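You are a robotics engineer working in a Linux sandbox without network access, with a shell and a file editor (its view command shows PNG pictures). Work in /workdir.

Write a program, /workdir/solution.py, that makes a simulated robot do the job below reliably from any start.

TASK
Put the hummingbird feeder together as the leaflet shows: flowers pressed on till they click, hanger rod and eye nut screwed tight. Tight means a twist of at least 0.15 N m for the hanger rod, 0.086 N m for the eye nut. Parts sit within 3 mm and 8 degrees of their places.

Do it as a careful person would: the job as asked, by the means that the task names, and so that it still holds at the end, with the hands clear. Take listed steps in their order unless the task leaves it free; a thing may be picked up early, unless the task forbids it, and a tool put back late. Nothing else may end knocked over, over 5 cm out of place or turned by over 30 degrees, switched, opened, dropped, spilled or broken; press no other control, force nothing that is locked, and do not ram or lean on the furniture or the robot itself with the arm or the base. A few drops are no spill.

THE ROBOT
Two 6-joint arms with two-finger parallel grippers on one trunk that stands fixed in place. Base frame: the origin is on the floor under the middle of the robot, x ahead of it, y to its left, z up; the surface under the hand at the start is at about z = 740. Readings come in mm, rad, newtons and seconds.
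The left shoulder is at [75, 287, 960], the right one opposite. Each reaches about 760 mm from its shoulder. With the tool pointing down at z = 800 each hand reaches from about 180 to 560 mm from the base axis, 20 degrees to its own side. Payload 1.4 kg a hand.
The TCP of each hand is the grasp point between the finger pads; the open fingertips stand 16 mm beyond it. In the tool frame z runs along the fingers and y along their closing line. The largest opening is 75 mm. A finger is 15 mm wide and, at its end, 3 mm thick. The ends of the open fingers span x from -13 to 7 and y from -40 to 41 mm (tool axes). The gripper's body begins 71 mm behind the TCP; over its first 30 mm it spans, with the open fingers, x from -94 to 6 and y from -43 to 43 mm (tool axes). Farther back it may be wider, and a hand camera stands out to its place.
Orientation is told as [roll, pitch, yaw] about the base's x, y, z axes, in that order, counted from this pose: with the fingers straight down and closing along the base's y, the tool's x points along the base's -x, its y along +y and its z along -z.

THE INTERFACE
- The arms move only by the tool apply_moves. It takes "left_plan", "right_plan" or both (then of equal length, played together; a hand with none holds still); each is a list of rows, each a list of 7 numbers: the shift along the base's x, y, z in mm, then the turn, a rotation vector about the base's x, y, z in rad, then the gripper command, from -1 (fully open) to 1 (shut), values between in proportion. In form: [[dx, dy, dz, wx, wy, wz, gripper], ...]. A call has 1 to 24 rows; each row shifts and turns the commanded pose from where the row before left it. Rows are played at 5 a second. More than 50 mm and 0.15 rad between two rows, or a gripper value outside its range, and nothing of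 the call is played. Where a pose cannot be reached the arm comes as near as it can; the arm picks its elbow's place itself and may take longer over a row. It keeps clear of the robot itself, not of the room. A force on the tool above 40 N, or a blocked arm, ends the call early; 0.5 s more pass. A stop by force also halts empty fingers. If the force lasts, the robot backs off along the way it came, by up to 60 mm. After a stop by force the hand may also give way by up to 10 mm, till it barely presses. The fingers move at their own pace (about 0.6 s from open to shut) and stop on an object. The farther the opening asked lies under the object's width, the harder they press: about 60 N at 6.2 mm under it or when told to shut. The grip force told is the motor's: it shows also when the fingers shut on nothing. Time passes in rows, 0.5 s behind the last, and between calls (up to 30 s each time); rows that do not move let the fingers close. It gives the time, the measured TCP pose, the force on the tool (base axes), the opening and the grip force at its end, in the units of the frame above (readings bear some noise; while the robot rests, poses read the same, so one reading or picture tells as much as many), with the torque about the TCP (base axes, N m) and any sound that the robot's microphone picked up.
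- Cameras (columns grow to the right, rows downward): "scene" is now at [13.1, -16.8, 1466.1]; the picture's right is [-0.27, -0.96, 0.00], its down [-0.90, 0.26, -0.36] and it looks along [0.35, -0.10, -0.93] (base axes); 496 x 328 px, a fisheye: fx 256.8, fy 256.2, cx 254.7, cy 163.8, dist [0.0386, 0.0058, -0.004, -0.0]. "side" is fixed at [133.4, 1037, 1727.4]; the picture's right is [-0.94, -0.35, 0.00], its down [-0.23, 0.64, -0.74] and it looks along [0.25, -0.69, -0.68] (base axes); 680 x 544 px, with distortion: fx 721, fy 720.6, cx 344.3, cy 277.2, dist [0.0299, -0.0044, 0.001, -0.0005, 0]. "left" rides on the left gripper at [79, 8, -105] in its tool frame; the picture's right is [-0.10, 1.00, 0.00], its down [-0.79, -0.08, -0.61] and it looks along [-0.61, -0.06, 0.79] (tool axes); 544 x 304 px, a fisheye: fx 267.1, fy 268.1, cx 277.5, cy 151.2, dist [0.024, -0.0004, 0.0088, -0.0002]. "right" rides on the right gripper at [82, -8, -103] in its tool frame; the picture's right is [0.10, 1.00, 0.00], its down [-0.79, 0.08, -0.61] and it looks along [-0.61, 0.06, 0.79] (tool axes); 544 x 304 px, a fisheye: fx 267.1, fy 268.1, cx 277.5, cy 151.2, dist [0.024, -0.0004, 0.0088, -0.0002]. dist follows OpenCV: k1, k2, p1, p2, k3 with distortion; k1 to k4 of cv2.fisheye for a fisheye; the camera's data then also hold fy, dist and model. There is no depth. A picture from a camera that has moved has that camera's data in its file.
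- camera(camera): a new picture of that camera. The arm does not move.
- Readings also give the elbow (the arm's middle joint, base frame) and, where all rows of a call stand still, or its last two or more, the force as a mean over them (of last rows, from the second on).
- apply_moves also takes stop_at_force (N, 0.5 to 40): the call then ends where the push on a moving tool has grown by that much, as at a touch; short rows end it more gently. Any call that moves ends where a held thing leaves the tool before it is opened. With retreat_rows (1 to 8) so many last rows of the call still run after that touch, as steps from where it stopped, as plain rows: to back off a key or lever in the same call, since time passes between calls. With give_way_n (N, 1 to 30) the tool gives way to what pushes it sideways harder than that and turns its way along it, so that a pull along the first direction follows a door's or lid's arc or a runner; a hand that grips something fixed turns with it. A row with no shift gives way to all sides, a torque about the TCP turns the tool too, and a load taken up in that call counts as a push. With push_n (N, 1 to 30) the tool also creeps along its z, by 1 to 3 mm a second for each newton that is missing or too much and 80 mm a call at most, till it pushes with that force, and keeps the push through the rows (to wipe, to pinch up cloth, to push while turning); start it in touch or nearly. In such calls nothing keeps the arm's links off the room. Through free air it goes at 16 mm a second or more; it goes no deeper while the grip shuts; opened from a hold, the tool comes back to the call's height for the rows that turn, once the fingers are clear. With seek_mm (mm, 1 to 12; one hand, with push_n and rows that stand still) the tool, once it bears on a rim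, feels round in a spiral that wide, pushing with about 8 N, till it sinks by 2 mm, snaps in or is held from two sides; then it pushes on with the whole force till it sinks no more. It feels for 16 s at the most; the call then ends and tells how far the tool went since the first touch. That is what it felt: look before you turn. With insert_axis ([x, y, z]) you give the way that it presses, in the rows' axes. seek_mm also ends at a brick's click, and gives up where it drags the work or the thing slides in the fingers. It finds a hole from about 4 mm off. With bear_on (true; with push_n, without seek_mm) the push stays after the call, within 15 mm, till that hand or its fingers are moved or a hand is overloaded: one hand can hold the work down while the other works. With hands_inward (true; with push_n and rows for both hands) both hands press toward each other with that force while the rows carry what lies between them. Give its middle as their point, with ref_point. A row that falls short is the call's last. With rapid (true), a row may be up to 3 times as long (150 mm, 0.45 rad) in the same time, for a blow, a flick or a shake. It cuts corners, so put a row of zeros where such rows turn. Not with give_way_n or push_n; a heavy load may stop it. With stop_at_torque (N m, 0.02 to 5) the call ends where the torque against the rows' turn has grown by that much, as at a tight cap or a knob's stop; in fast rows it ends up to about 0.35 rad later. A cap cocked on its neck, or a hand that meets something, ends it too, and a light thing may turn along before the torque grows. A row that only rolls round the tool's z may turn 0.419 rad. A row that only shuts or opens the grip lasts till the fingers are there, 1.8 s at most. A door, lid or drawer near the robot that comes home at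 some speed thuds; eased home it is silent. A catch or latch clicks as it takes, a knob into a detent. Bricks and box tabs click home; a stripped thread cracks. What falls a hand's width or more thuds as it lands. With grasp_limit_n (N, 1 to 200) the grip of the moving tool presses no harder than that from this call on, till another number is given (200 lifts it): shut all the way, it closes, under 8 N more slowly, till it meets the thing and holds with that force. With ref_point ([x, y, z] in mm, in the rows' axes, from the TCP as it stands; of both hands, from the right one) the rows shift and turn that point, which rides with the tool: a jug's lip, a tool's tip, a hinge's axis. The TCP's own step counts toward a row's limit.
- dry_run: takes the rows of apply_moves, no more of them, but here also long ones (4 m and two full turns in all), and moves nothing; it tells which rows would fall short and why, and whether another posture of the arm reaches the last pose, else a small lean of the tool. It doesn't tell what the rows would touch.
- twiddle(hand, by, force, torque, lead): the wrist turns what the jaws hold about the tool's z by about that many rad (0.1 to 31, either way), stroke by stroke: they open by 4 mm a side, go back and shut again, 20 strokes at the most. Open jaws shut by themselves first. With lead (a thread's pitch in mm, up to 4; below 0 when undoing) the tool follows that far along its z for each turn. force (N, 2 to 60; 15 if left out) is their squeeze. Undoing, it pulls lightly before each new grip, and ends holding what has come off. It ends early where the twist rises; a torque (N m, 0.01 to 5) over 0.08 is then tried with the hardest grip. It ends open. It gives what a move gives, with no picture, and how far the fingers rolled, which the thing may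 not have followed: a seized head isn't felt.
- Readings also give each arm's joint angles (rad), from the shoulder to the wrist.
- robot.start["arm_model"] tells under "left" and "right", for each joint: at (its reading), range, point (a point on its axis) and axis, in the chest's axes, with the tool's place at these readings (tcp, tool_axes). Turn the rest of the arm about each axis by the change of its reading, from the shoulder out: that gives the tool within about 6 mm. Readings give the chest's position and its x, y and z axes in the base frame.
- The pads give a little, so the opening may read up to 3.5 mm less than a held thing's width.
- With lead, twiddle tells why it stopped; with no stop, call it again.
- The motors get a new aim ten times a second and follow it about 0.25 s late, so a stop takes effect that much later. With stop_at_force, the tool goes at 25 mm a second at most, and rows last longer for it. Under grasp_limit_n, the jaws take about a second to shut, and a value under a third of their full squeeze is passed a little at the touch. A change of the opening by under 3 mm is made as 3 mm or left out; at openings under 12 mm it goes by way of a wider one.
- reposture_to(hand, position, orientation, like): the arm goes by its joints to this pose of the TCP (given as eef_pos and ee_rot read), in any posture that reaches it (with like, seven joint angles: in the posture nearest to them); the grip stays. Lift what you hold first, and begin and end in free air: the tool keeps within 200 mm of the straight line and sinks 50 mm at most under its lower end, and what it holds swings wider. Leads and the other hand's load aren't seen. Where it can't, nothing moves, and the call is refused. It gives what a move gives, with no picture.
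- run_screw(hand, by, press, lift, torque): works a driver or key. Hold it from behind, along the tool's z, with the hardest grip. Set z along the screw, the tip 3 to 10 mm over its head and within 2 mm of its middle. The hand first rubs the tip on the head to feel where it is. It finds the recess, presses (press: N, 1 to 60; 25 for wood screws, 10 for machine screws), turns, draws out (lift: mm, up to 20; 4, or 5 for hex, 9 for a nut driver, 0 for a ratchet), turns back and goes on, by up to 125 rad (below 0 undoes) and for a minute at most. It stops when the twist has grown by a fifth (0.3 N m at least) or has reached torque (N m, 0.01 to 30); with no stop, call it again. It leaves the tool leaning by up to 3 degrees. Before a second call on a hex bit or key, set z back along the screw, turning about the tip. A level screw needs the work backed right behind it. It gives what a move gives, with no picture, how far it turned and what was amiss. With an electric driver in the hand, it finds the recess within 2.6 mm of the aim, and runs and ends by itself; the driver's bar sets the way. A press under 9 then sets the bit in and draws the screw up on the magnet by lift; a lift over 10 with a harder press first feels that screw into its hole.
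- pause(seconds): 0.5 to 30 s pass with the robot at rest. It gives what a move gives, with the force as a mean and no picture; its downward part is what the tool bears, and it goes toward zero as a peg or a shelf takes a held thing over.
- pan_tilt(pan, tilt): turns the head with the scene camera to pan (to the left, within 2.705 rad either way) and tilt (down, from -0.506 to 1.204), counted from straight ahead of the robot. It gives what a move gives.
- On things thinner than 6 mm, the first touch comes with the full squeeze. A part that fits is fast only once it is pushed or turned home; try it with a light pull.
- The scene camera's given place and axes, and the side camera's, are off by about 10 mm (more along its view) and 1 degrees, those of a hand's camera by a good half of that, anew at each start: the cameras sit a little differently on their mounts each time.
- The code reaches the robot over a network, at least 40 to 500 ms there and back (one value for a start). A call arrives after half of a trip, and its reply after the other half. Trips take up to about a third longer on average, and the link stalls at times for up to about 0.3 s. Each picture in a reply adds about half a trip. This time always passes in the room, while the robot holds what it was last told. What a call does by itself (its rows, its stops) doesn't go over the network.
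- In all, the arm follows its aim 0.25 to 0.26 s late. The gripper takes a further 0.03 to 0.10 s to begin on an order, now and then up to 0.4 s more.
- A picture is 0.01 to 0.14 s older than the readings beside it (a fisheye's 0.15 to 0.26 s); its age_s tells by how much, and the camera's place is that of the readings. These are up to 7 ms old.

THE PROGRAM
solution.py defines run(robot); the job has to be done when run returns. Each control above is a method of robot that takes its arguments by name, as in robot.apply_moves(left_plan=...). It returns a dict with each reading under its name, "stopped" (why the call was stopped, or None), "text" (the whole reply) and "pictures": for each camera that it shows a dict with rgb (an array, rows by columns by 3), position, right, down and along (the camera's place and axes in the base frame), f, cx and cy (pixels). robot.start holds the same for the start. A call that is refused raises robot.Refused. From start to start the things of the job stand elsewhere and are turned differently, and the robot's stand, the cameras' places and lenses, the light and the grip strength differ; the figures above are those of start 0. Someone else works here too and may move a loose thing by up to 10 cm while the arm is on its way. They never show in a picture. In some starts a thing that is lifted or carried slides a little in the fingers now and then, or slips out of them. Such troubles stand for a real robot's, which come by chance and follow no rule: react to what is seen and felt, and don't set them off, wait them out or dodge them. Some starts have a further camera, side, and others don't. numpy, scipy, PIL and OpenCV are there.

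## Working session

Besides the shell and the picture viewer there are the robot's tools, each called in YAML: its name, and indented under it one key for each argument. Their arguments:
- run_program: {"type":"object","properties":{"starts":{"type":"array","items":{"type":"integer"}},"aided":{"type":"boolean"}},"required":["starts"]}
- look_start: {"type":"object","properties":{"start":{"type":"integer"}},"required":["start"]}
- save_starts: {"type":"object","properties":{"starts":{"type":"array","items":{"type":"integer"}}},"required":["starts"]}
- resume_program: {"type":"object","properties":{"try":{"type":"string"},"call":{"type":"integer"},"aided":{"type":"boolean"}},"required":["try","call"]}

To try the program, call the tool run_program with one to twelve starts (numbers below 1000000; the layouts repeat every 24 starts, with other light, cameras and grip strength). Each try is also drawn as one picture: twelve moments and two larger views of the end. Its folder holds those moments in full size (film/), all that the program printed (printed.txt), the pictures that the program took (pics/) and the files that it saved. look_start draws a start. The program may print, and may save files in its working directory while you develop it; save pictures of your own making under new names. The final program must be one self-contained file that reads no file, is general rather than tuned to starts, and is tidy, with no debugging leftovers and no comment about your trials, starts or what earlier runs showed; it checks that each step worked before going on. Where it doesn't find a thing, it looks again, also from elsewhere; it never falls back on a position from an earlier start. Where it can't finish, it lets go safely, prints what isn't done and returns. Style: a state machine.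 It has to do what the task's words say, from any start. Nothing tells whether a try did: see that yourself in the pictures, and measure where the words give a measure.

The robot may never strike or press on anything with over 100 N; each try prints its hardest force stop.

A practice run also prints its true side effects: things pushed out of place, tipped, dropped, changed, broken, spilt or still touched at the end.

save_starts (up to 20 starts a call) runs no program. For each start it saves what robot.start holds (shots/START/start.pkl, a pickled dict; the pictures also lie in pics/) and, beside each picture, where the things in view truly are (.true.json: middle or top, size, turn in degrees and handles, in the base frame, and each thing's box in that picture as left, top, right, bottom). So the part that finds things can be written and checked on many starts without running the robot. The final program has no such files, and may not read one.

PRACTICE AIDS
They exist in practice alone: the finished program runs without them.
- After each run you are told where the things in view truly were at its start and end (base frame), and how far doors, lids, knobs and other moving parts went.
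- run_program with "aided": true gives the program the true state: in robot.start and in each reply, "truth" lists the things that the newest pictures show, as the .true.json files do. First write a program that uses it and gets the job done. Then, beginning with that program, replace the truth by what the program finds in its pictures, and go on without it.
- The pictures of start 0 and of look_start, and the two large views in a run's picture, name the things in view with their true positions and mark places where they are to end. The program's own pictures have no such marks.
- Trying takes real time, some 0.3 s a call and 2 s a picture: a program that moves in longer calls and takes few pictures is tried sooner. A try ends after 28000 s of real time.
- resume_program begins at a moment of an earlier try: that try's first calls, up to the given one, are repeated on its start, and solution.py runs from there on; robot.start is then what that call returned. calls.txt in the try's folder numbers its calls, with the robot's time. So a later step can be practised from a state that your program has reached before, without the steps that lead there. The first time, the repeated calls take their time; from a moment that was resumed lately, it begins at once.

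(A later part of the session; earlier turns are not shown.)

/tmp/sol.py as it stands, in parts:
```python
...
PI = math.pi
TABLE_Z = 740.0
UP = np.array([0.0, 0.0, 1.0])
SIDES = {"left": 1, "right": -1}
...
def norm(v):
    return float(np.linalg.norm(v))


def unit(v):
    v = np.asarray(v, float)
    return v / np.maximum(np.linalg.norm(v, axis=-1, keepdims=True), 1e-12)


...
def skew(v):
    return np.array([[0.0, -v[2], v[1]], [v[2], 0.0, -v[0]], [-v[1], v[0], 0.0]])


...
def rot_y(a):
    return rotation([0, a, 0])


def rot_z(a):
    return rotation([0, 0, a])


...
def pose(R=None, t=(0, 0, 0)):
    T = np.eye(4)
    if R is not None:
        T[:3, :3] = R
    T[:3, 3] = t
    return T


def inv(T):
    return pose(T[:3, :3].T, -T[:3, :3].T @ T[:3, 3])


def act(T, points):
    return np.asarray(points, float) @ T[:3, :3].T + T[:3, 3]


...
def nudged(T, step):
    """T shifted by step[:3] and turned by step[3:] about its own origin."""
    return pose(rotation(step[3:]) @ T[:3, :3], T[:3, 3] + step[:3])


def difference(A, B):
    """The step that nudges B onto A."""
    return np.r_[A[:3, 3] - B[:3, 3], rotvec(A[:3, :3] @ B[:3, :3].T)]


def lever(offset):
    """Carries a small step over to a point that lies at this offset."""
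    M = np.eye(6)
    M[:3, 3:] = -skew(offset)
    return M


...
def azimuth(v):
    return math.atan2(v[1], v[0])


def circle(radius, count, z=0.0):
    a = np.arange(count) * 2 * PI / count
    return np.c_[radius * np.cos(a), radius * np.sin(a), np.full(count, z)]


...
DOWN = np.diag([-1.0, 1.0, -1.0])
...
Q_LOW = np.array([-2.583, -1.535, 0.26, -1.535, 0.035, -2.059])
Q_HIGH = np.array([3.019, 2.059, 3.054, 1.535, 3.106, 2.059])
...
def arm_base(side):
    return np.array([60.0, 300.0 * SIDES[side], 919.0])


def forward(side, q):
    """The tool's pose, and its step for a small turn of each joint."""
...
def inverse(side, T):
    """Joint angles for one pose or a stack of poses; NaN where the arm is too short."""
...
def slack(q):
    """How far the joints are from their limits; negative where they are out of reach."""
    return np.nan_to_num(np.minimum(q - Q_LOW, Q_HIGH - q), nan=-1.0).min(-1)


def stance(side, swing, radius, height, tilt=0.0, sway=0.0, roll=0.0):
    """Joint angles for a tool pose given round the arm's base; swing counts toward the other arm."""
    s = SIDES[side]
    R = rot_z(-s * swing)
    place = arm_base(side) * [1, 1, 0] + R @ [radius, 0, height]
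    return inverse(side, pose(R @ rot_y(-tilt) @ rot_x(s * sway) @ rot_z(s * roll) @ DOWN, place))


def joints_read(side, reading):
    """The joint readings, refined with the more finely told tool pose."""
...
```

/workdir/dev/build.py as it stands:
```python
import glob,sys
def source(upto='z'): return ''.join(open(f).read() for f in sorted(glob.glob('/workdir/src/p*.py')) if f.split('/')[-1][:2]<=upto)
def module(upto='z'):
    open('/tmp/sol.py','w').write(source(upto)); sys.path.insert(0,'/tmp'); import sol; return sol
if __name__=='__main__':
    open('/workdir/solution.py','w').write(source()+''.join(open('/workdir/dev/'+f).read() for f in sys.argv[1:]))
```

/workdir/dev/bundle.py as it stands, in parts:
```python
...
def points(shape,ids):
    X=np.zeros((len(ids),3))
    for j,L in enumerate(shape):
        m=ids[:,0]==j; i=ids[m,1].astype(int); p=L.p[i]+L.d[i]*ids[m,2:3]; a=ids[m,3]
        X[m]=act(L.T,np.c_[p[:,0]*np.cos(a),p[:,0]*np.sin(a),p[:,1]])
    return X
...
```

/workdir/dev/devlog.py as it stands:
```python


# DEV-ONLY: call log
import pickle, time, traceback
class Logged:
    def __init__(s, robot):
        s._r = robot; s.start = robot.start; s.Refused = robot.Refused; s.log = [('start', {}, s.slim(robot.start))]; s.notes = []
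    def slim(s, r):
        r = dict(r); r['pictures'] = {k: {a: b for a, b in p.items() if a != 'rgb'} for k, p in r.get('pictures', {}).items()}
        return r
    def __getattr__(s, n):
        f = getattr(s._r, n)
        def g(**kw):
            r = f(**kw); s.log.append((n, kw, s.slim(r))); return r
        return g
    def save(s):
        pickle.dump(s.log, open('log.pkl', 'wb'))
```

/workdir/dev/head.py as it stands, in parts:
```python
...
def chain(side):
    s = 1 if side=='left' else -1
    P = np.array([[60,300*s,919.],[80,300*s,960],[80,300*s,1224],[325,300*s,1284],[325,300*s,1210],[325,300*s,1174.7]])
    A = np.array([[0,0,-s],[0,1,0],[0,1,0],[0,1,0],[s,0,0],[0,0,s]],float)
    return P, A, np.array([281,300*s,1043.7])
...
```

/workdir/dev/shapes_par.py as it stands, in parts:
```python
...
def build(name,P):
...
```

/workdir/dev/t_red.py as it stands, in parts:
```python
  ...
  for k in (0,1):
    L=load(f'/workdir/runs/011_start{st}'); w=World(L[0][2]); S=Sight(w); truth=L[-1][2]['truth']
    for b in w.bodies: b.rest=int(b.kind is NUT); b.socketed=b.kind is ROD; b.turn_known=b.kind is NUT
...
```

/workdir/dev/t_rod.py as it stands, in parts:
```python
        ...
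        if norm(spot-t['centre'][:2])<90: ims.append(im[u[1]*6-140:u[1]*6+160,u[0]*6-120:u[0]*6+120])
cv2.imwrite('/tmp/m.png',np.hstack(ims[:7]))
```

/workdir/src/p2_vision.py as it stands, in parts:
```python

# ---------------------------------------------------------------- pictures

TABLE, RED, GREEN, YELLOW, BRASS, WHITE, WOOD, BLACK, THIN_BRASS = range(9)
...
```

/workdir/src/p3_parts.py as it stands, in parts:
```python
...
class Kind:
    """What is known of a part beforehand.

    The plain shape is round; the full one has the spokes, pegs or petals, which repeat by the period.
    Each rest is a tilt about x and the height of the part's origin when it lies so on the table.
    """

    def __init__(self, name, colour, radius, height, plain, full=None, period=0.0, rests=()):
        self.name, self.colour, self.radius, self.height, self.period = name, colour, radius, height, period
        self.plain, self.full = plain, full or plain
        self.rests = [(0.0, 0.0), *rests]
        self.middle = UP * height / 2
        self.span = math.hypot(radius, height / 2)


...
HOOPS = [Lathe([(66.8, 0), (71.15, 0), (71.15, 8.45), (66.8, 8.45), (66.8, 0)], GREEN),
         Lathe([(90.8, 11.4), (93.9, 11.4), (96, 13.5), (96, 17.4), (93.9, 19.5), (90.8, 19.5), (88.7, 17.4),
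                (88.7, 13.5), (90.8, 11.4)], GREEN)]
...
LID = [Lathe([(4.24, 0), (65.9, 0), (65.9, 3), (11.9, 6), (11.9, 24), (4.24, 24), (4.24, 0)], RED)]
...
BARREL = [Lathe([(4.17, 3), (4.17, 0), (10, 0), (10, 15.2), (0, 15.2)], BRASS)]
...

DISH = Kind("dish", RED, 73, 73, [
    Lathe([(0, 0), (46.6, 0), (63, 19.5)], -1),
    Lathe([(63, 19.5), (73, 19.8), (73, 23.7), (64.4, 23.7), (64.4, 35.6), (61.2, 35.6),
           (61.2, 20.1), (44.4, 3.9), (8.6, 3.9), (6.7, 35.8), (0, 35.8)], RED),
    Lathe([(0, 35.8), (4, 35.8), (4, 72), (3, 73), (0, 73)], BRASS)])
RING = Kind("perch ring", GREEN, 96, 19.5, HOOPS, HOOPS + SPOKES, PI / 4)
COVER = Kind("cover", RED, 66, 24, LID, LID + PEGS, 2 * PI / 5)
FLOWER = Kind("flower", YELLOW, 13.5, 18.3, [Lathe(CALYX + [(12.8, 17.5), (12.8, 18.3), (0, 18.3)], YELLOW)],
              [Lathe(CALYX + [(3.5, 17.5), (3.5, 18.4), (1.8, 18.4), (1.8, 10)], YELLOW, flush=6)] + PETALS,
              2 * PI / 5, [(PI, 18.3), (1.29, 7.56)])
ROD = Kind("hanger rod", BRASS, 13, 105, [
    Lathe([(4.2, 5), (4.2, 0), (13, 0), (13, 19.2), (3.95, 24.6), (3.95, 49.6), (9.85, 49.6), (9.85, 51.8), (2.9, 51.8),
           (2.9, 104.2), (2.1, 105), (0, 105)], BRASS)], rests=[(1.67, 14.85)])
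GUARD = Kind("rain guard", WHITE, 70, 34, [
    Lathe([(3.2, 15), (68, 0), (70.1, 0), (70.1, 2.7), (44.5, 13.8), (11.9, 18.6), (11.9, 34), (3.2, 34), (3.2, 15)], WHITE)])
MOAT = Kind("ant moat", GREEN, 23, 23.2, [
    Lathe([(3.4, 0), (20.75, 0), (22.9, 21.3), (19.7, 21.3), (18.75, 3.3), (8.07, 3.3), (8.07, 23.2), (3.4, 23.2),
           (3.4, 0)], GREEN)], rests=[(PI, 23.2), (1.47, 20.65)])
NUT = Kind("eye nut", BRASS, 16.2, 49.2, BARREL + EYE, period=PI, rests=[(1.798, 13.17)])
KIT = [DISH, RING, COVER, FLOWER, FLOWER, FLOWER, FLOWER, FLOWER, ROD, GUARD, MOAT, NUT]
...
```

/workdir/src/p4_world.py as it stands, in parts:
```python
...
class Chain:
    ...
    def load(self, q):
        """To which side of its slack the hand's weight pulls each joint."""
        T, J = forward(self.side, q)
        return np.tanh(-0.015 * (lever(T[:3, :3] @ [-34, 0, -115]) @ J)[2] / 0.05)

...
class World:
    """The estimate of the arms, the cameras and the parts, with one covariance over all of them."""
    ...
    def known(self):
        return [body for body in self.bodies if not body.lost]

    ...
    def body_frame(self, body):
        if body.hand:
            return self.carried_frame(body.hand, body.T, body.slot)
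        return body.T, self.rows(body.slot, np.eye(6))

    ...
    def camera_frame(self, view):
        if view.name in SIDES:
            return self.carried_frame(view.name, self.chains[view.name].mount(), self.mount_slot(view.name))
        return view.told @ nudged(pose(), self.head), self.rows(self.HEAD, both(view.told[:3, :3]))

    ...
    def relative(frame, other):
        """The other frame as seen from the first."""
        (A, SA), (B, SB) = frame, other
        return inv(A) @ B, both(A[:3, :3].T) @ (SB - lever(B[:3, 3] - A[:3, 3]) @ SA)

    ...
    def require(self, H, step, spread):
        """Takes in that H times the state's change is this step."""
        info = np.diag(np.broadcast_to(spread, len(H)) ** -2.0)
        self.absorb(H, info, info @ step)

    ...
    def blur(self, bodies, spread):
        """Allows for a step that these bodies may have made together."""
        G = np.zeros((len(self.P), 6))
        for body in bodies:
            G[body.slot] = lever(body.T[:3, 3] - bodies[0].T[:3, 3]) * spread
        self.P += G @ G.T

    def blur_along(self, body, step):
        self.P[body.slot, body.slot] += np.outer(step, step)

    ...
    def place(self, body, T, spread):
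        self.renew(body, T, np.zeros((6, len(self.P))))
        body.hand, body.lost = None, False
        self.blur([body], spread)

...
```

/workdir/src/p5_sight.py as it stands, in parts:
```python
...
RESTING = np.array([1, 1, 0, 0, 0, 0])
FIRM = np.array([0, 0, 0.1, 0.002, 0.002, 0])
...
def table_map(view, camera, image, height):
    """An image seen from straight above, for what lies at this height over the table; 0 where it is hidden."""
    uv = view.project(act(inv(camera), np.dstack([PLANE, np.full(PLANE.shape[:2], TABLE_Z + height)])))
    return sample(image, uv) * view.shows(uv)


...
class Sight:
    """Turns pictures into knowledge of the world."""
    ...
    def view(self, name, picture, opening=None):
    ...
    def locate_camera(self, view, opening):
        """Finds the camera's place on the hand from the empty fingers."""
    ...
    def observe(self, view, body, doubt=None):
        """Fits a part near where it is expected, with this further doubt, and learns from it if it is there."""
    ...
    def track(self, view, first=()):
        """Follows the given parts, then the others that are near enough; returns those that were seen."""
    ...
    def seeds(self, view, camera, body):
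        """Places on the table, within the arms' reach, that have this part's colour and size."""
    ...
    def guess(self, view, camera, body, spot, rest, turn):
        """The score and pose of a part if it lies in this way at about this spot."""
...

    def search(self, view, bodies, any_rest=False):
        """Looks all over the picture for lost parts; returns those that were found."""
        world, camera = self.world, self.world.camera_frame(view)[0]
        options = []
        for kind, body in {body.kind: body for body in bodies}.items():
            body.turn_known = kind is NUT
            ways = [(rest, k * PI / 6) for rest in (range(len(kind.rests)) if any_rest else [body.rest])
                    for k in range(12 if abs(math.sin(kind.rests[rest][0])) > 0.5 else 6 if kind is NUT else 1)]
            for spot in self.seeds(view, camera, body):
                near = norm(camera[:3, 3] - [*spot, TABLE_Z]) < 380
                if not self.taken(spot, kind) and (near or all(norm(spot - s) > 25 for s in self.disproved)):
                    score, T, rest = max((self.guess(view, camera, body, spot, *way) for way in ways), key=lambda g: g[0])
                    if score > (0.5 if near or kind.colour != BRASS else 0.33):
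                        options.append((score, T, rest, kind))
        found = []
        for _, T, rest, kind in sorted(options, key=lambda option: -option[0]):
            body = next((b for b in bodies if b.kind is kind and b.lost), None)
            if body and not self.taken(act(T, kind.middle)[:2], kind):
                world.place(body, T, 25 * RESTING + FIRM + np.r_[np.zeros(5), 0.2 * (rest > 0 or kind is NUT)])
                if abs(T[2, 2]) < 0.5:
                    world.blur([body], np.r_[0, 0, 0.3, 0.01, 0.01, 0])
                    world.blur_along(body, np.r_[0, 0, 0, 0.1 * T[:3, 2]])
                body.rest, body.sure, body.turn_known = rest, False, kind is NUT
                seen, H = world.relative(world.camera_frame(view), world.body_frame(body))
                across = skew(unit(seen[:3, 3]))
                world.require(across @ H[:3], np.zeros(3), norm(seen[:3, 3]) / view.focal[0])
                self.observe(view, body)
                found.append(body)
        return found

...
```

```bash
cd /workdir && python - <<'E'
import pickle,numpy as np,sys
sys.path.insert(0,'dev'); import build; build.module('p1'); from sol import *
np.set_printoptions(precision=2,suppress=True,linewidth=190)
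D=[]
for st in (0,3):
    L=pickle.load(open(f'runs/012_start{st}/log.pkl','rb')); o=pickle.load(open(f'runs/012_start{st}/out.pkl','rb'))
    mv=[np.array(k['left_plan'])[:,:6] for n,k,r in L if n=='apply_moves']
    E=np.array([difference(forward('left',b)[0],forward('left',q)[0]) for t,b,q in o]); D.append((mv,E))
for sl,us in ((slice(0,3),np.r_[np.arange(0.01,0.3,0.005)]),(slice(3,6),np.r_[np.arange(5e-5,2e-3,2.5e-5),np.radians([.01,.05,.1,.02])])):
    res=[]
    for u in us:
        v=0
        for mv,E in D:
            c=np.cumsum([(np.round(p/u)*u-p).sum(0) for p in mv],0)[1:]; X=(E+c)[:,sl]; v+=X[:60].var(0).sum()
        res.append((np.sqrt(v/6),u))
    print(sorted(res)[:6])
u=np.array([.1]*3+[5e-4]*3)
for st,(mv,E) in zip((0,3),D):
    o=pickle.load(open(f'runs/012_start{st}/out.pkl','rb'))
    c=np.cumsum([(np.round(p/u)*u-p).sum(0) for p in mv],0)[1:]
    A=np.array([inverse('left',nudged(forward('left',b)[0],k))-q for (t,b,q),k in zip(o,c)])*1e3; T=np.array([t for t,b,q in o])
    for t in 'abcdesk': print(t,A[T==t].mean(0),A[T==t].std(0))
E
```

```text
[(np.float64(0.7355726326429429), np.float64(0.09999999999999998)), (np.float64(0.7868533690471691), np.float64(0.06999999999999999)), (np.float64(0.944932619615149), np.float64(0.10499999999999998)), (np.float64(0.9900711801843736), np.float64(0.049999999999999996)), (np.float64(0.9961736374214601), np.float64(0.05999999999999999)), (np.float64(1.0000158365152054), np.float64(0.019999999999999997))]
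[(np.float64(0.0026034721067305874), np.float64(0.00027500000000000007)), (np.float64(0.0026137579379939572), np.float64(0.00017453292519943296)), (np.float64(0.0026216676343157846), np.float64(0.00022500000000000002)), (np.float64(0.0026361366714892417), np.float64(0.00017500000000000003)), (np.float64(0.002678727610140787), np.float64(0.0005000000000000001)), (np.float64(0.0026959130897631447), np.float64(0.00025000000000000006))]
a [  3.53  22.69 -17.85  13.14  11.72  11.47] [2.41 3.77 7.43 5.44 1.7  2.29]
b [  4.77  21.57 -13.8    8.75  12.05  11.51] [1.65 2.32 3.41 3.48 1.79 2.65]
c [  5.14  22.78 -17.59  11.05  11.15  14.25] [0.97 2.55 4.22 4.   1.05 2.58]
d [  4.31  21.45 -16.55   9.37  11.51  13.03] [1.08 4.18 5.81 5.22 1.18 1.61]
e [  5.4   17.97 -15.74  11.93  12.05  13.16] [1.41 2.82 5.38 5.69 3.2  1.85]
s [  6.17  30.27 -30.12  22.45  13.76  14.46] [1.23 3.81 4.6  3.35 2.02 2.22]
k [  2.16  24.73 -19.83  15.76   8.25  10.  ] [0.94 2.19 2.66 2.54 1.87 1.8 ]
a [  4.21  21.89 -18.92  10.26  11.7    8.21] [1.38 2.34 3.29 2.33 1.88 2.32]
b [  4.79  20.55 -15.15   7.81  11.39   8.56] [0.95 3.51 5.45 4.69 1.07 1.74]
c [  5.92  23.06 -19.54  11.07  11.64  11.  ] [1.66 2.82 5.42 5.5  1.9  1.94]
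d [  4.32  23.43 -20.89  11.7   10.74   9.86] [0.93 4.07 6.47 4.25 1.89 1.64]
e [  5.22  21.44 -17.81  12.03   9.79  10.87] [1.12 3.28 4.4  5.81 2.21 2.21]
s [  5.85  30.66 -29.72  19.78  12.75  11.93] [1.16 3.39 5.47 4.32 2.02 2.34]
k [  0.88  26.79 -24.99  17.33   6.9    7.46] [1.23 2.12 3.23 2.36 1.37 1.85]
```

```bash
cd /workdir
python - <<'E'
import re
s=open('src/p5_sight.py').read()
i=s.index('    def search(self')
s=s[:i]+'''    def options(self, view, camera, body, any_rest):
        """The likely poses of a lost part in the picture, each with its score."""
        kind = body.kind
        body.turn_known = kind is NUT
        ways = [(rest, k * PI / 6) for rest in (range(len(kind.rests)) if any_rest else [body.rest])
                for k in range(12 if abs(math.sin(kind.rests[rest][0])) > 0.5 else 6 if kind is NUT else 1)]
        for spot in self.seeds(view, camera, body):
            near = norm(camera[:3, 3] - [*spot, TABLE_Z]) < 380
            if not self.taken(camera, spot, kind) and (near or all(norm(spot - s) > 25 for s in self.disproved)):
                score, T, rest = max((self.guess(view, camera, body, spot, *way) for way in ways), key=lambda g: g[0])
                if score > (0.6 if kind is GUARD else 0.5 if near or kind.colour != BRASS else 0.33):
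                    yield score, T, rest, kind

    def search(self, view, bodies, any_rest=False):
        """Looks all over the picture for lost parts, the least mistakable first; returns those that were found."""
        found = []
        for kinds in ((DISH,), (RING, COVER, GUARD, MOAT), (ROD,), (FLOWER, NUT)):
            camera = self.world.camera_frame(view)[0]
            wanted = {body.kind: body for body in bodies if body.kind in kinds}.values()
            options = [option for body in wanted for option in self.options(view, camera, body, any_rest)]
            for _, T, rest, kind in sorted(options, key=lambda option: -option[0]):
                body = next((b for b in bodies if b.kind is kind and b.lost), None)
                if body and not self.taken(camera, act(T, kind.middle)[:2], kind):
                    self.adopt(view, body, T, rest)
                    found.append(body)
        return found

    def adopt(self, view, body, T, rest):
        world = self.world
        world.place(body, T, 25 * RESTING + FIRM)
        body.rest, body.sure, body.turn_known = rest, False, body.kind is NUT
        if abs(T[2, 2]) < 0.5 or body.kind is NUT:
            world.blur([body], np.r_[0, 0, 0.3, 0.01, 0.01, 0.2])
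            world.blur_along(body, np.r_[0, 0, 0, 0.1 * T[:3, 2]])
        seen, H = world.relative(world.camera_frame(view), world.body_frame(body))
        world.require(skew(unit(seen[:3, 3])) @ H[:3], np.zeros(3), norm(seen[:3, 3]) / view.focal[0])
        self.observe(view, body)

    def taken(self, camera, spot, kind):
        """Whether a known part stands at this spot or covers it in the picture."""
        sight_line = np.linspace([*spot, TABLE_Z + 12], camera[:3, 3], 200)
        for other in self.world.known():
            T = self.world.pose(other)
            gap = norm(act(T, other.kind.middle)[:2] - spot)
            if not other.hand and gap < max(22, 0.8 * min(kind.radius, other.kind.radius) + 0.5 * other.kind.radius):
                return True
            if other.kind.colour in (kind.colour, BRASS) and other.kind.distance(act(inv(T), sight_line)).min() < 4:
                return True
        return False
'''
open('src/p5_sight.py','w').write(s)
s=open('src/p3_parts.py').read()
s=s.replace('''    Each rest is a tilt about x and the height of the part's origin when it lies so on the table.
    """

    def __init__(self, name, colour, radius, height, plain, full=None, period=0.0, rests=()):
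        self.name, self.colour, self.radius, self.height, self.period = name, colour, radius, height, period
        self.plain, self.full = plain, full or plain
        self.rests = [(0.0, 0.0), *rests]
        self.middle = UP * height / 2
        self.span = math.hypot(radius, height / 2)
''','''    The hull is a set of rings round it, each from an inner to an outer radius and from one height to another.
    Each rest is a tilt about x and the height of the part's origin when it lies so on the table.
    """

    def __init__(self, name, colour, hull, plain, full=None, period=0.0, rests=()):
        self.name, self.colour, self.hull, self.period = name, colour, np.array(hull, float), period
        self.plain, self.full = plain, full or plain
        self.rests = [(0.0, 0.0), *rests]
        self.radius, self.height = self.hull[:, 1].max(), self.hull[:, 3].max()
        self.middle = UP * self.height / 2
        self.span = math.hypot(self.radius, self.height / 2)

    def distance(self, points):
        """How far points in the part's frame lie outside its hull."""
        r, z = np.hypot(points[..., :1], points[..., 1:2]), points[..., 2:]
        inner, outer, low, high = self.hull.T
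        across, along = np.maximum(np.where(inner > 0, inner - r, -99), r - outer), np.maximum(low - z, z - high)
        return (np.hypot(np.maximum(across, 0), np.maximum(along, 0)) + np.minimum(np.maximum(across, along), 0)).min(-1)
''')
s=s.replace('RED, 73, 73, [','RED, [(0, 73, 0, 24), (0, 64.4, 0, 36), (0, 4, 0, 73)], [')
s=s.replace('GREEN, 96, 19.5, HOOPS','GREEN, [(66.8, 71.2, 0, 8.5), (88.7, 96, 11.4, 19.5)], HOOPS')
s=s.replace('RED, 66, 24, LID','RED, [(0, 66, 0, 6), (35, 53, 0, 14.6), (0, 11.9, 0, 24)], LID')
s=s.replace('YELLOW, 13.5, 18.3, [Lathe','YELLOW, [(0, 7.9, 0, 18.3), (0, 13.5, 13, 18.3)],\n              [Lathe')
s=s.replace('BRASS, 13, 105, [','BRASS, [(0, 13, 0, 22), (0, 4, 0, 105), (0, 9.9, 49.6, 51.8)], [')
s=s.replace('WHITE, 70, 34, [','WHITE, [(0, 70, 0, 9), (0, 50, 0, 17), (0, 11.9, 0, 34)], [')
s=s.replace('GREEN, 23, 23.2, [','GREEN, [(0, 23, 0, 23.2)], [')
s=s.replace('BRASS, 16.2, 49.2, BARREL','BRASS, [(0, 10, 0, 49.2), (0, 16.2, 22, 44)], BARREL')
open('src/p3_parts.py','w').write(s)
E
cd dev && (python t_survey.py 25 28 31 33 35 37 > /tmp/a.txt & python t_survey.py 40 42 43 45 46 47 > /tmp/b.txt; wait; cat /tmp/a.txt /tmp/b.txt)
```

```text
25 head dish:-3,12 ring:-8,10 cove:-1,8 flow:1,18 flow:9,15 flow:4,14 flow:3,11 flow:2,12 rod:-14,13 guar:-13,10 moat:-3,16 nut:-8,16/5
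25 3s dish:-0,9 ring:-3,8/1 cove:1,6/2 flow:4,13 flow:10,10 flow:5,10 flow:4,8 flow:4,9 rod:-8,10 guar:-8,7 moat:-0,12 nut:-5,11/-0 0/0 10/12 5/5 6/7 4/5 8/8 4/4 4/4 9/9 7/7
28 head dish:2,5 ring:-2,4 cove:5,6 flow:7,5 flow:4,7 flow:3,9 flow:3,8 flow:6,4 rod:-1,8 guar:-4,6 moat:6,5 nut:-2,8/4
28 3s dish:0,6 ring:-3,5/1 cove:3,7/1 flow:5,6 flow:1,8 flow:1,10 flow:1,10 flow:4,5 rod:-4,8 guar:-8,5 moat:7,6 nut:-6,9/3 0/0 12/12 6/6 5/6 3/3 6/6 7/7 5/6 4/4 6/6
31 head dish:1,-4 ring:1,-5 cove:-1,-4 flow:0,-4 flow:-0,-3 flow:-0,-5 flow:-0,-4 flow:-0,-3 rod:1,-6 guar:4,-4 moat:-2,-3 nut:1,-3/-0
31 4s dish:2,-6 ring:4,-6/-1 cove:-1,-6/-1 flow:0,-7 flow:-1,-4 flow:-1,-7 flow:-1,-6 flow:-0,-4 rod:3,-9 guar:7,-6 moat:-3,-5 nut:3,-6/0 0/0 12/12 4/4 6/7 4/4 7/7 8/8 5/6 3/3 6/6
33 head dish:-1,8 ring:-3,6 cove:2,7 flow:1,5 flow:2,10 flow:0,10 flow:2,4 flow:4,7 rod:-7,8 guar:-5,7 moat:2,6 nut:-9,10/6
33 3s dish:-0,5 ring:-2,5/1 cove:1,4/-5 flow:-0,3 flow:2,6 flow:1,6 flow:1,2 flow:3,4 rod:-5,6 guar:-4,5 moat:2,3 nut:-7,6/3 0/0 11/12 4/5 5/6 5/5 9/10 6/6 3/3 7/7 5/5
left mount False [-4.6  7.9  5.8  0.6 -9.4 -3.1]
35 head dish:-1,-4 ring:0,-5 cove:-0,-6 flow:-2,-5 flow:-1,-6 flow:-2,-7 flow:-3,-6 flow:LOST rod:5,-4 guar:4,-3 ant :LOST nut:15,-12/-76
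35 4s dish:1,-3 ring:3,-5/-1 cove:1,-5 flow:-0,-3 flow:0,-5 flow:-0,-6 flow:-2,-5 flow:-1,-7 rod:5,-5 guar:6,-2 moat:-3,-3 nut:14,-7/-55 0/0 7/10 4/4 4/6 3/3 5/6 4/4 5/5 4/4 5/5
37 head dish:-2,-2 ring:-2,-2 cove:-2,-1 flow:-2,-1 flow:-3,-2 flow:-3,-2 flow:-3,-1 flow:-2,-2 rod:0,-2 guar:1,-0 moat:-3,-1 nut:-3,-3/-4
37 3s dish:-2,-2 ring:-1,-2/-1 cove:-1,-1/0 flow:-2,-1 flow:-3,-3 flow:-3,-2 flow:-3,-2 flow:-1,-3 rod:0,-2 guar:1,-1 moat:-3,-2 nut:-3,-3/-1 0/0 12/12 5/5 4/5 3/3 6/7 7/7 4/4 5/5 4/4
40 head dish:-4,0 ring:-4,-1 cove:-3,2 flow:-3,0 flow:-3,2 flow:-4,1 flow:-4,2 flow:-3,1 rod:-1,2 guar:-2,1 moat:-4,2 nut:-1,2/-19
40 3s dish:-5,2 ring:-5,1/0 cove:-2,1/1 flow:-4,1 flow:-2,2 flow:-3,2 flow:-2,2 flow:-2,1 rod:-7,2 guar:-6,3 moat:-2,2 nut:-4,3/-16 0/0 11/12 5/6 5/5 4/4 8/8 5/6 4/4 3/3 8/8
42 head dish:-1,-4 ring:-0,-3 cove:-1,-3 flow:-2,-3 flow:-2,-5 flow:-2,-5 flow:-1,-3 flow:-2,-4 rod:1,-4 guar:2,-3 moat:-2,-4 nut:-4,-4/-2
42 4s dish:-2,-5 ring:-0,-3/-1 cove:-2,-4/-0 flow:-4,-3 flow:-4,-5 flow:-4,-6 flow:-3,-4 flow:-3,-4 rod:-1,-6 guar:3,-3 moat:-4,-6 nut:-2,-5/-1 0/0 10/12 5/5 5/6 4/4 6/7 5/6 7/7 4/4 7/7
43 head dish:-6,-3 ring:-5,-5 cove:-6,-1 flow:-6,0 flow:-7,-2 flow:-9,-2 flow:-7,0 flow:LOST rod:-4,-6 guar:-1,-6 ant :LOST nut:-8,-5/6
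43 5s dish:-6,-6 ring:-3,-8/-1 cove:-7,-4/-1 flow:-8,-2 flow:-8,-5 flow:-11,-6 flow:-9,-3 flow:LOST rod:-6,-9 guar:1,-8 ant :LOST nut:-7,-8/1 0/0 9/10 4/4 3/3 4/4 5/5 6/7 5/6 2/2 4/4
45 head dish:-2,2 ring:-3,1 cove:-1,1 flow:0,3 flow:-1,2 flow:-1,3 flow:-1,4 flow:-1,4 rod:-4,3 guar:-3,2 moat:-1,4 nut:18,0/-106
45 4s dish:1,-1 ring:0,0/-0 cove:-0,0/0 flow:-0,0 flow:0,0 flow:-0,0 flow:-0,0 flow:-0,0 rod:-0,-0 guar:1,1 moat:-0,1 nut:21,-3/-106 0/0 10/12 4/6 3/4 3/4 6/7 5/5 4/4 5/5 8/8
46 head dish:-3,5 ring:-6,3 cove:1,6 flow:1,3 flow:0,6 flow:-1,6 flow:-2,6 flow:-1,4 rod:-6,7 guar:-6,5 moat:-1,5 nut:-6,4/10
46 3s dish:-3,3 ring:-5,2/1 cove:0,3 flow:-0,1 flow:-1,3 flow:-2,4 flow:-3,4 flow:-3,2 rod:-6,6 guar:-6,4 moat:-1,3 nut:-4,2/1 0/0 11/12 5/5 3/4 2/2 7/7 7/7 6/6 4/4 7/7
47 head dish:-1,1 ring:-2,1 cove:1,1 flow:1,2 flow:1,3 flow:0,2 flow:1,3 flow:0,3 rod:-0,3 guar:-2,2 moat:-1,3 nut:17,14/-178
47 3s dish:-0,2 ring:-1,2/0 cove:2,2/-8 flow:2,3 flow:1,4 flow:1,2 flow:1,3 flow:0,2 rod:-1,4 guar:-1,3 moat:1,3 nut:18,15/-178 0/0 11/12 5/5 6/7 4/4 7/7 4/6 3/3 4/4 7/7
```

```bash
cd /workdir && cat dev/lay.py; python - <<'E'
import json,glob,numpy as np
for st in range(24):
    T={}
    for f in glob.glob(f'shots/{st}/pics/*.true.json'):
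        d=json.load(open(f)); d=d if isinstance(d,list) else d.get('things',d)
        for t in d: T[(t['name'],tuple(t['centre']))]=t
    o=[]
    for nm in ('nectar dish','perch ring','feeder cover','feeding flower','hanger rod','rain guard','ant moat','eye nut'):
        o.append(nm.split()[-1][:4]+' '+','.join(('L' if c[1]>0 else 'R')+f"{np.hypot(c[0]-60,abs(c[1])-300):.0f}" for (n,c) in T if n==nm))
    print(st,' '.join(o))
E
```

```text
from camfit import *
for st in range(24):
    w=truth(st); o=[]
    for n,T in w:
        p=act(T,[0,0,7.6]); d=min(np.hypot(p[0]-60,p[1]-300),np.hypot(p[0]-60,p[1]+300))
        if d>590 or n=='dish' or (d<200): o.append(f"{n}({p[0]:.0f},{p[1]:.0f}):{d:.0f}")
    print(st,len(w),*o)
0 dish R531 ring L416 cove R502 flow R360,R400,R479,R319,R638 rod L601 guar L355 moat R440 nut L489
1 dish L491 ring L375 cove L383 flow R658,R530,R362,R511,R455 rod L573 guar L408 moat L662 nut L593
2 dish R574 ring L415 cove L408 flow R235,R337,R611,R530,R423 rod L604 guar L414 moat R437 nut L612
3 dish R472 ring L406 cove R425 flow R327,R599,R667,R517,R252 rod L596 guar L385 moat R615 nut L636
4 dish R447 ring L325 cove R444 flow R518,R292,R618,R606,R365 rod L514 guar L317 moat R364 nut L551
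5 dish L519 ring L444 cove R481 flow R344,R426,R276,R301,R439 rod L640 guar L340 moat R567 nut L645
6 dish L573 ring L513 cove L350 flow R504,R513,R411,R631,R316 rod L678 guar L491 moat R404 nut L220
7 dish L441 ring L435 cove R480 flow R470,R240,L577,R287,R446 rod L646 guar L536 moat R315 nut L560
8 dish L364 ring L365 cove R575 flow R538,R586,R497,R351,L508 rod L548 guar L411 moat R439 nut R597
9 dish L543 ring L462 cove R463 flow R258,L403,R642,R596,R417 rod L644 guar L412 moat R278 nut L690
10 dish L412 ring L474 cove R415 flow R451,R553,R431,R309,R459 rod L711 guar L396 moat L624 nut L549
11 dish R382 ring L537 cove R589 flow R502,R372,R646,R458,R538 rod L631 guar L323 moat R437 nut L701
12 dish L449 ring L443 cove R467 flow L583,L381,R355,R501,R303 rod L596 guar L433 moat R625 nut L627
13 dish R483 ring L441 cove R281 flow R436,R606,R321,R478,R606 rod L540 guar L263 moat R456 nut R601
14 dish L489 ring L450 cove R343 flow L378,R521,R335,R599,R621 rod L611 guar L409 moat R507 nut L267
15 dish R449 ring L466 cove R662 flow R393,R517,R304,R570,R492 rod L665 guar L341 moat R395 nut L583
16 dish L541 ring L307 cove R264 flow R522,L472,R588,R376,R443 rod L588 guar L486 moat R394 nut L692
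17 dish L474 ring L410 cove R421 flow R251,R635,R578,R274,R359 rod L658 guar L440 moat R451 nut L600
18 dish L505 ring L354 cove R401 flow R645,R355,R555,R468,R503 rod L645 guar L584 moat R715 nut L522
19 dish R360 ring R522 cove R236 flow R232,R392,R285,R336,R523 rod R727 guar L589 moat R318 nut R508
20 dish R592 ring L455 cove R447 flow R604,R257,R494,R577,L405 rod L595 guar L450 moat R460 nut L301
21 dish L452 ring L331 cove L343 flow R719,R414,R552,R471,R465 rod L611 guar L484 moat R355 nut L587
22 dish R455 ring L436 cove R487 flow R324,R501,R569,R199,R489 rod L626 guar L515 moat R362 nut L485
23 dish L361 ring L409 cove R235 flow R400,R558,L501,R417,R615 rod L666 guar L475 moat L528 nut L660
```

```bash
cd /workdir/dev && cat > t_leaf.py <<'E'
import sys,time; import build; build.module('p5'); from sol import *; from replay import *
ims=[]
for st in (25,28,31,33,35,37,40,42,43,45,46,47):
    L=load(f'/workdir/runs/011_start{st}'); w=World(L[0][2]); S=Sight(w)
    vs=[S.view('scene',pic(r['pictures']['scene'])) for n,k,r in L[1:] if 'scene' in r['pictures']]
    m=lambda f:sum(table_map(v,v.told,f(v),0) for v in vs)/np.maximum(sum(table_map(v,v.told,1+0*v.blind,0) for v in vs),1e-3)
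    rgb=np.dstack([m(lambda v:v.rgb[...,c].copy()) for c in (2,1,0)]); t=m(lambda v:v.colour[TABLE]); wh=m(lambda v:v.colour[WHITE])
    im=np.uint8(rgb) if len(sys.argv)<2 else np.uint8(np.dstack([t,wh,wh])*255)
    for s in (1,-1): cv2.circle(im,(int((880+300*s)/4),int((60+120)/4)),int(430/4),(0,0,255),1)
    im=im[::-1,::-1].copy(); cv2.putText(im,str(st),(3,14),0,.5,(0,255,255)); ims.append(im)
cv2.imwrite('/tmp/m.png',np.vstack([np.hstack(ims[i:i+3]) for i in range(0,12,3)]))
E
python t_leaf.py
```

```text
(no output)
```

View /tmp/m.png

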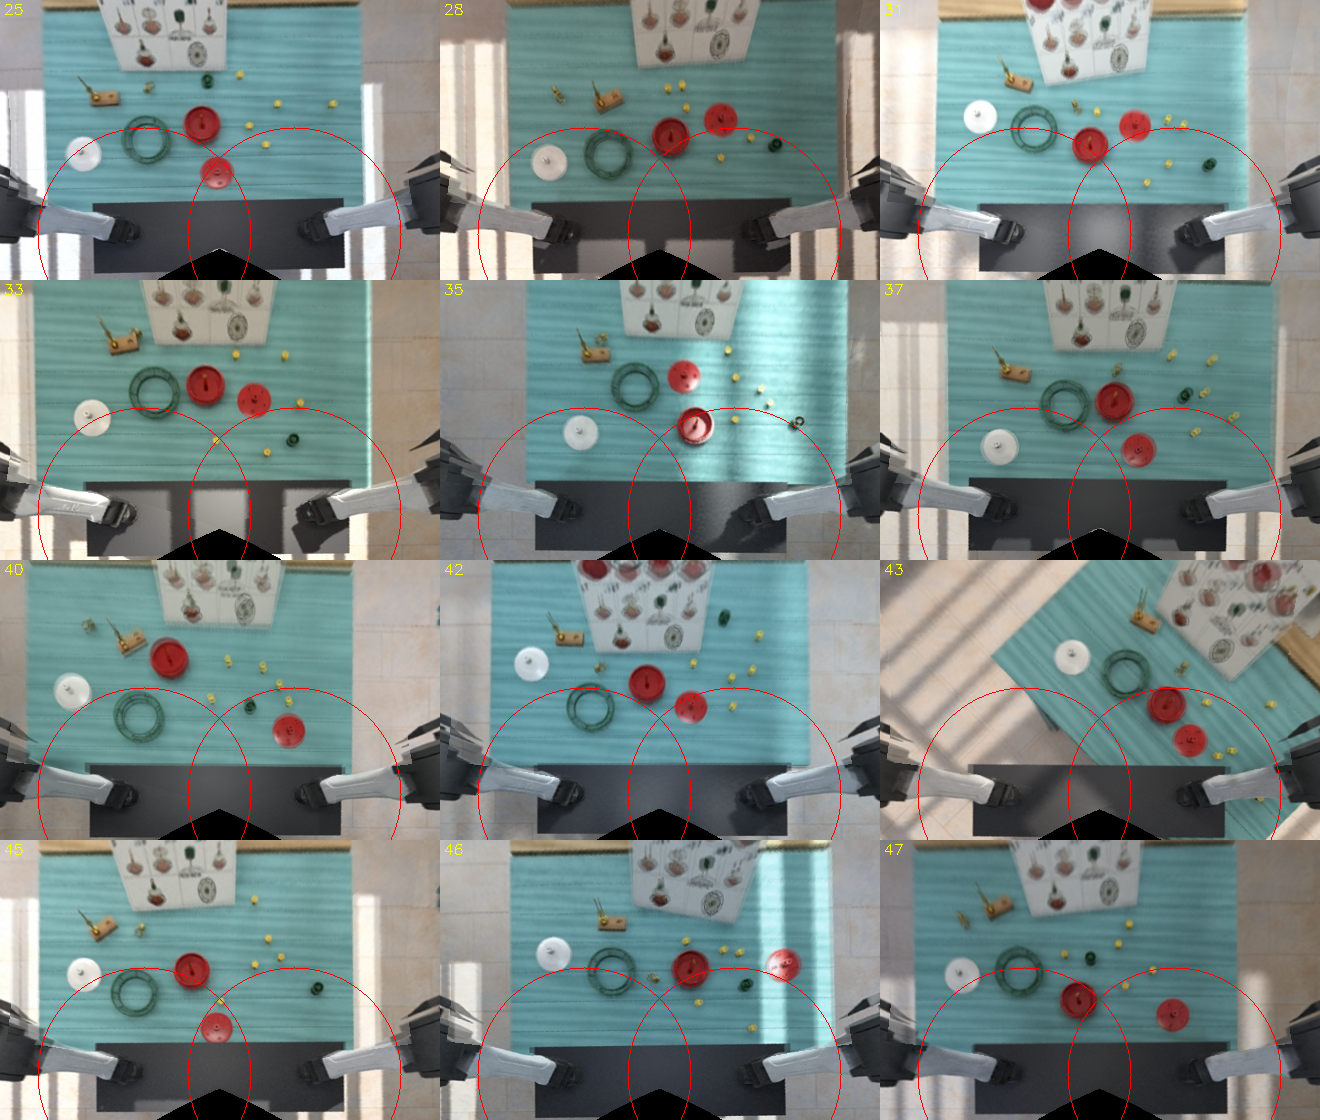

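```bash
cd /workdir && cat > src/p7_arm.py <<'E'


# ---------------------------------------------------------------- moving the arms

TRAIL = np.array([5, 22, 17, 11, 11, 11]) * 1e-3      # how far friction lets each joint trail its command
SCATTER = np.array([1.5, 3, 4, 3, 1.8, 2]) * 1e-3
STIFFNESS = np.array([80, 80, 80, 10, 10, 10]) * 1e3  # N mm / rad
SUBSETS = [np.flatnonzero(bits) for bits in itertools.product((0, 1), repeat=6)][1:]
FULL_OPENING = 75.0


class Trouble(Exception):
    """A step did not go as it should."""


class Arm:
    """Commands one soft arm so that its joints, rather than its commands, end where they are wanted."""

    def __init__(self, rig, side):
        self.rig, self.side, self.chain = rig, side, rig.world.chains[side]
        self.trail = np.array([-TRAIL, TRAIL])
        self.way = np.zeros(6)
        self.span = FULL_OPENING
        self.squeeze = None
        self.sync(self.q, exact=False)

    @property
    def q(self):
        return self.chain.q

    @property
    def opening(self):
        return self.rig.reading[self.side + "_gripper_width"]

    def tool(self):
        return self.chain.tool()

    def sync(self, aim, exact):
        self.aim, self.command, self.synced = aim.copy(), forward(self.side, aim)[0], exact

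    def reposture(self, q):
        """Goes to these joint angles by the robot's own means, after which the command is known exactly."""
        T = forward(self.side, q)[0]
        R = T[:3, :3] @ DOWN
        angles = [math.atan2(R[2, 1], R[2, 2]), -math.asin(R[2, 0]), azimuth(R[:, 0])]
        reply = self.rig.call("reposture_to", hand=self.side, position=T[:3, 3].tolist(), orientation=angles,
                              like=np.insert(q, 2, 0).tolist())
        self.sync(self.q if reply["stopped"] else q, exact=not reply["stopped"])

    def strides(self, a, b):
        """The fewest rows, as a fraction, in which the tool gets from one set of joint angles to another."""
        step = forward(self.side, (a + b) / 2)[1] @ (b - a)
        return max(norm(step[:3]) / 46, norm(step[3:]) / 0.14, abs(b - a).max() / 0.16)

    def play(self, aims, **options):
        """Plays joint commands as rows. The robot rounds rows, so they are rounded here and the rest is carried on."""
        rows = []
        for aim in aims:
            for part in np.linspace(self.aim, aim, int(self.strides(self.aim, aim)) + 2)[1:]:
                step = difference(forward(self.side, part)[0], self.command)
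                step = np.r_[step[:3].round(1), step[3:].round(3)]
                self.command, self.aim = nudged(self.command, step), part
                rows.append([*step.tolist(), round(1 - 2 * self.span / FULL_OPENING, 3)])
        for first in range(0, len(rows), 24):
            reply = self.rig.call("apply_moves", **{self.side + "_plan": rows[first:first + 24]}, **options)
            if reply["stopped"]:
                self.sync(self.q, exact=False)
                raise Trouble(f"the {self.side} arm was stopped: {reply['stopped']}")
        return reply

    def set_fingers(self, span, squeeze=None):
        self.span = float(np.clip(span, 0, FULL_OPENING))
        self.play([self.aim] * 4, **({"grasp_limit_n": squeeze} if squeeze else {}))

    def allowance(self, way):
        return self.trail.mean(0) + way * (self.trail[1] - self.trail[0]) / 2

    def learn(self, before, way):
        """Learns the friction from the joints that have just moved in free air."""
        for j in np.flatnonzero((abs(way) > 0.99) & ((self.q - before) * way > 0.002)):
            end = int(way[j] > 0)
            miss = np.clip(self.aim[j] - self.q[j] - self.trail[end, j], -0.012, 0.012)
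            self.trail[end, j] += 0.6 * miss
            self.trail[1 - end, j] += 0.3 * miss
        half = np.clip((self.trail[1] - self.trail[0]) / 2, 0.6 * TRAIL, 1.6 * TRAIL)
        self.trail = np.clip(self.trail.mean(0), -0.03, 0.03) + np.outer([-1, 1], half)

    def follow(self, goals, pace=0.7, force=None, free=True):
        """Goes through these joint angles, easing in and out, and pushes with the given force on top."""
        points = np.array([self.q, *goals])
        marks = np.cumsum([0] + [self.strides(a, b) + 1e-6 for a, b in zip(points, points[1:])])
        calls = int(marks[-1] / pace / 18) + 1
        speeds = np.minimum(1, (np.arange(int(marks[-1] / calls / pace) + 4) + 1) / 3)
        speeds *= np.minimum(1, np.arange(len(speeds), 0, -1) ** 1.3 / 6)
        for call in range(calls):
            before = last = self.q
            aims = []
            for mark in (call + np.cumsum(speeds) / speeds.sum()) * marks[-1] / calls:
                goal = np.array([np.interp(mark, marks, column) for column in points.T])
                self.way = np.clip(self.way + (goal - last) / 0.002, -1, 1)
                aims.append(goal + self.allowance(self.way) + self.effort(goal, force))
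                last = goal
            self.play(aims + aims[-1:])
            if free and force is None:
                self.learn(before, self.way)

    def effort(self, q, force):
        """The joint commands, beyond q, with which the TCP pushes with this force."""
        return 0 if force is None else forward(self.side, q)[1][:3].T @ force / STIFFNESS

    def line(self, T, stride=12.0):
        """Joint angles along the straight way from the tool's pose to T."""
        start = self.tool()
        step = difference(T, start)
        count = int(max(norm(step[:3]) / stride, norm(step[3:]) / 0.08)) + 1
        goals = np.array([self.chain.joints(nudged(start, step * (k + 1) / count)) for k in range(count)])
        if slack(goals).min() < -0.02:
            raise Trouble(f"the {self.side} arm can't reach along a straight line")
        return np.clip(goals, Q_LOW, Q_HIGH)

    def glide(self, T, pace=0.25, **options):
        self.follow(self.line(T), pace, **options)

    def trim(self, error, point, tolerance):
        """Takes out a small error in the pose of a point on the tool, with as few joints as will do it."""
        T, J = forward(self.side, self.q)
        J = np.linalg.solve(tolerance, lever(point - self.tool()[:3, 3]) @ J)
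        error, best = np.linalg.solve(tolerance, error), None
        for joints in SUBSETS:
            A = J[:, joints]
            turn = np.linalg.solve(A.T @ A + 20 * np.eye(len(joints)), A.T @ error)
            cost = norm(error - A @ turn) ** 2 + norm(A * SCATTER[joints]) ** 2
            if best is None or cost < best[0]:
                best = cost, joints, turn
        _, joints, turn = best
        before, change = self.q, np.zeros(6)
        change[joints] = turn
        self.way = np.sign(change)
        aim = before + change + self.allowance(self.way)
        self.play([aim + self.way * np.clip(0.006 - abs(change) / 2, 0, 1), aim, aim])
        self.learn(before, self.way)
        stuck = (self.q - before) * self.way < 0.0008
        self.trail += 0.0015 * np.array([np.minimum(self.way, 0), np.maximum(self.way, 0)]) * stuck


class Rig:
    """The robot, with all that it has learnt from its readings and pictures."""

    def __init__(self, robot):
        self.robot, self.reading = robot, robot.start
        self.world = World(robot.start)
        self.sight = Sight(self.world)
        self.arms = {side: Arm(self, side) for side in SIDES}

    def call(self, control, **arguments):
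        self.reading = getattr(self.robot, control)(**arguments)
        for side in SIDES:
            self.world.follow(side, joints_read(side, self.reading))
        return self.reading

    def picture(self, name):
        picture = self.robot.camera(camera=name)["pictures"][name]
        return self.sight.view(name, picture, self.arms[name].opening if name in SIDES else None)
E
cat > dev/x_common.py <<'E'

np.set_printoptions(precision=1,suppress=True,linewidth=170)
def run(robot):
    robot=Logged(robot)
    try: go(robot)
    finally: robot.save()
def begin(robot,sides=SIDES):
    rig=Rig(robot); w=rig.world; S=rig.sight
    for b in w.bodies: b.rest=int(b.kind is NUT); b.socketed=b.kind is ROD
    def look(name,*first):
        v=rig.picture(name); seen=S.track(v,first); lost=[b for b in w.bodies if b.lost]
        if lost: S.search(v,lost)
        return seen
    for s in SIDES: rig.arms[s].reposture(stance(s,-1.15,250,1000))
    for pan in (0.4,-0.4):
        rig.call('pan_tilt',pan=pan,tilt=1.0); look('scene')
    for s in sides:
        a=rig.arms[s]; a.follow([stance(s,-0.35,250,950,0,0,-0.5)])
        for span in (19,75):
            a.set_fingers(span); S.locate_camera(S.view(s,robot.camera(camera=s)['pictures'][s]),a.opening)
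        look(s)
        for st in ((0.15,380,930,0.15,0.3,0.4),(0.75,280,950,0,-0.2,-0.3),(0.65,420,900,0,0.1,0.5)):
            a.follow([stance(s,*st)]); look(s)
        a.follow([stance(s,0.4,300,1000),stance(s,-1.15,250,1000)])
    return rig,look
E
cat > dev/x_probe.py <<'E'
def go(robot):
    s='right'; rig,look=begin(robot,[s]); a=rig.arms[s]; a.set_fingers(30)
    base=arm_base(s); p=np.array([600,-480,0.])
    def P(z,tilt,roll,p=p):
        return pose(rot_z(azimuth(p-base))@rot_y(-tilt)@rot_z(roll)@DOWN,[p[0],p[1],z])
    for tilt,roll,z0 in ((0.5,0,775),(.87,0,785),(1.0,0,800),(1.15,0,820),(1.15,1.57,800),(1.35,1.57,810),(1.15,2.0,820),(1.15,0.8,820)):
        a.follow([a.chain.joints(P(880,tilt,roll))]); a.glide(P(z0,tilt,roll)); f0=rig.reading[s+'_force'][2]
        for z in np.arange(z0-4,730,-4):
            a.glide(P(z,tilt,roll),free=False); T=a.tool(); f=rig.reading[s+'_force'][2]-f0
            if T[2,3]-z>7 or abs(f)>9: break
        print(tilt,roll,'z',z,'TCP',round(T[2,3]-740,1),'up in tool',np.round(T[2,:3],3).tolist(),round(f,1)); robot.camera(camera='side') if 'side' in robot.start['pictures'] else 0
        a.follow([a.chain.joints(P(880,tilt,roll))])
E
python - <<'E'
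import json,glob
for st in (0,1,5,9,13,21,23):
    T={}
    for f in glob.glob(f'/workdir/shots/{st}/pics/*.true.json'):
        d=json.load(open(f)); d=d if isinstance(d,list) else d.get('things',d)
        for t in d: T[(t['name'],tuple(t['centre']))]=t
    print(st,len(glob.glob(f'/workdir/shots/{st}/pics/*side.png')),[(n.split()[-1][:3],int(c[0]),int(c[1])) for n,c in T if c[1]<-150])
E
python dev/build.py devlog.py x_common.py x_probe.py
```

```text
0 1 [('cov', 519, -503), ('moa', 481, -171), ('flo', 400, -182), ('flo', 460, -284), ('flo', 537, -340), ('flo', 379, -302), ('flo', 697, -261)]
1 1 [('flo', 563, -468), ('flo', 406, -195), ('flo', 568, -247)]
5 1 [('cov', 532, -207), ('moa', 625, -353), ('flo', 329, -238), ('flo', 335, -422), ('flo', 459, -483)]
9 1 [('moa', 338, -287), ('flo', 292, -187), ('flo', 655, -258), ('flo', 477, -315)]
13 1 [('cov', 302, -158), ('moa', 514, -337), ('flo', 433, -526), ('flo', 666, -281), ('flo', 372, -377), ('flo', 525, -411), ('flo', 650, -438)]
21 1 [('moa', 402, -395), ('flo', 603, -199), ('flo', 528, -249)]
23 1 [('cov', 295, -291), ('flo', 467, -209)]
```

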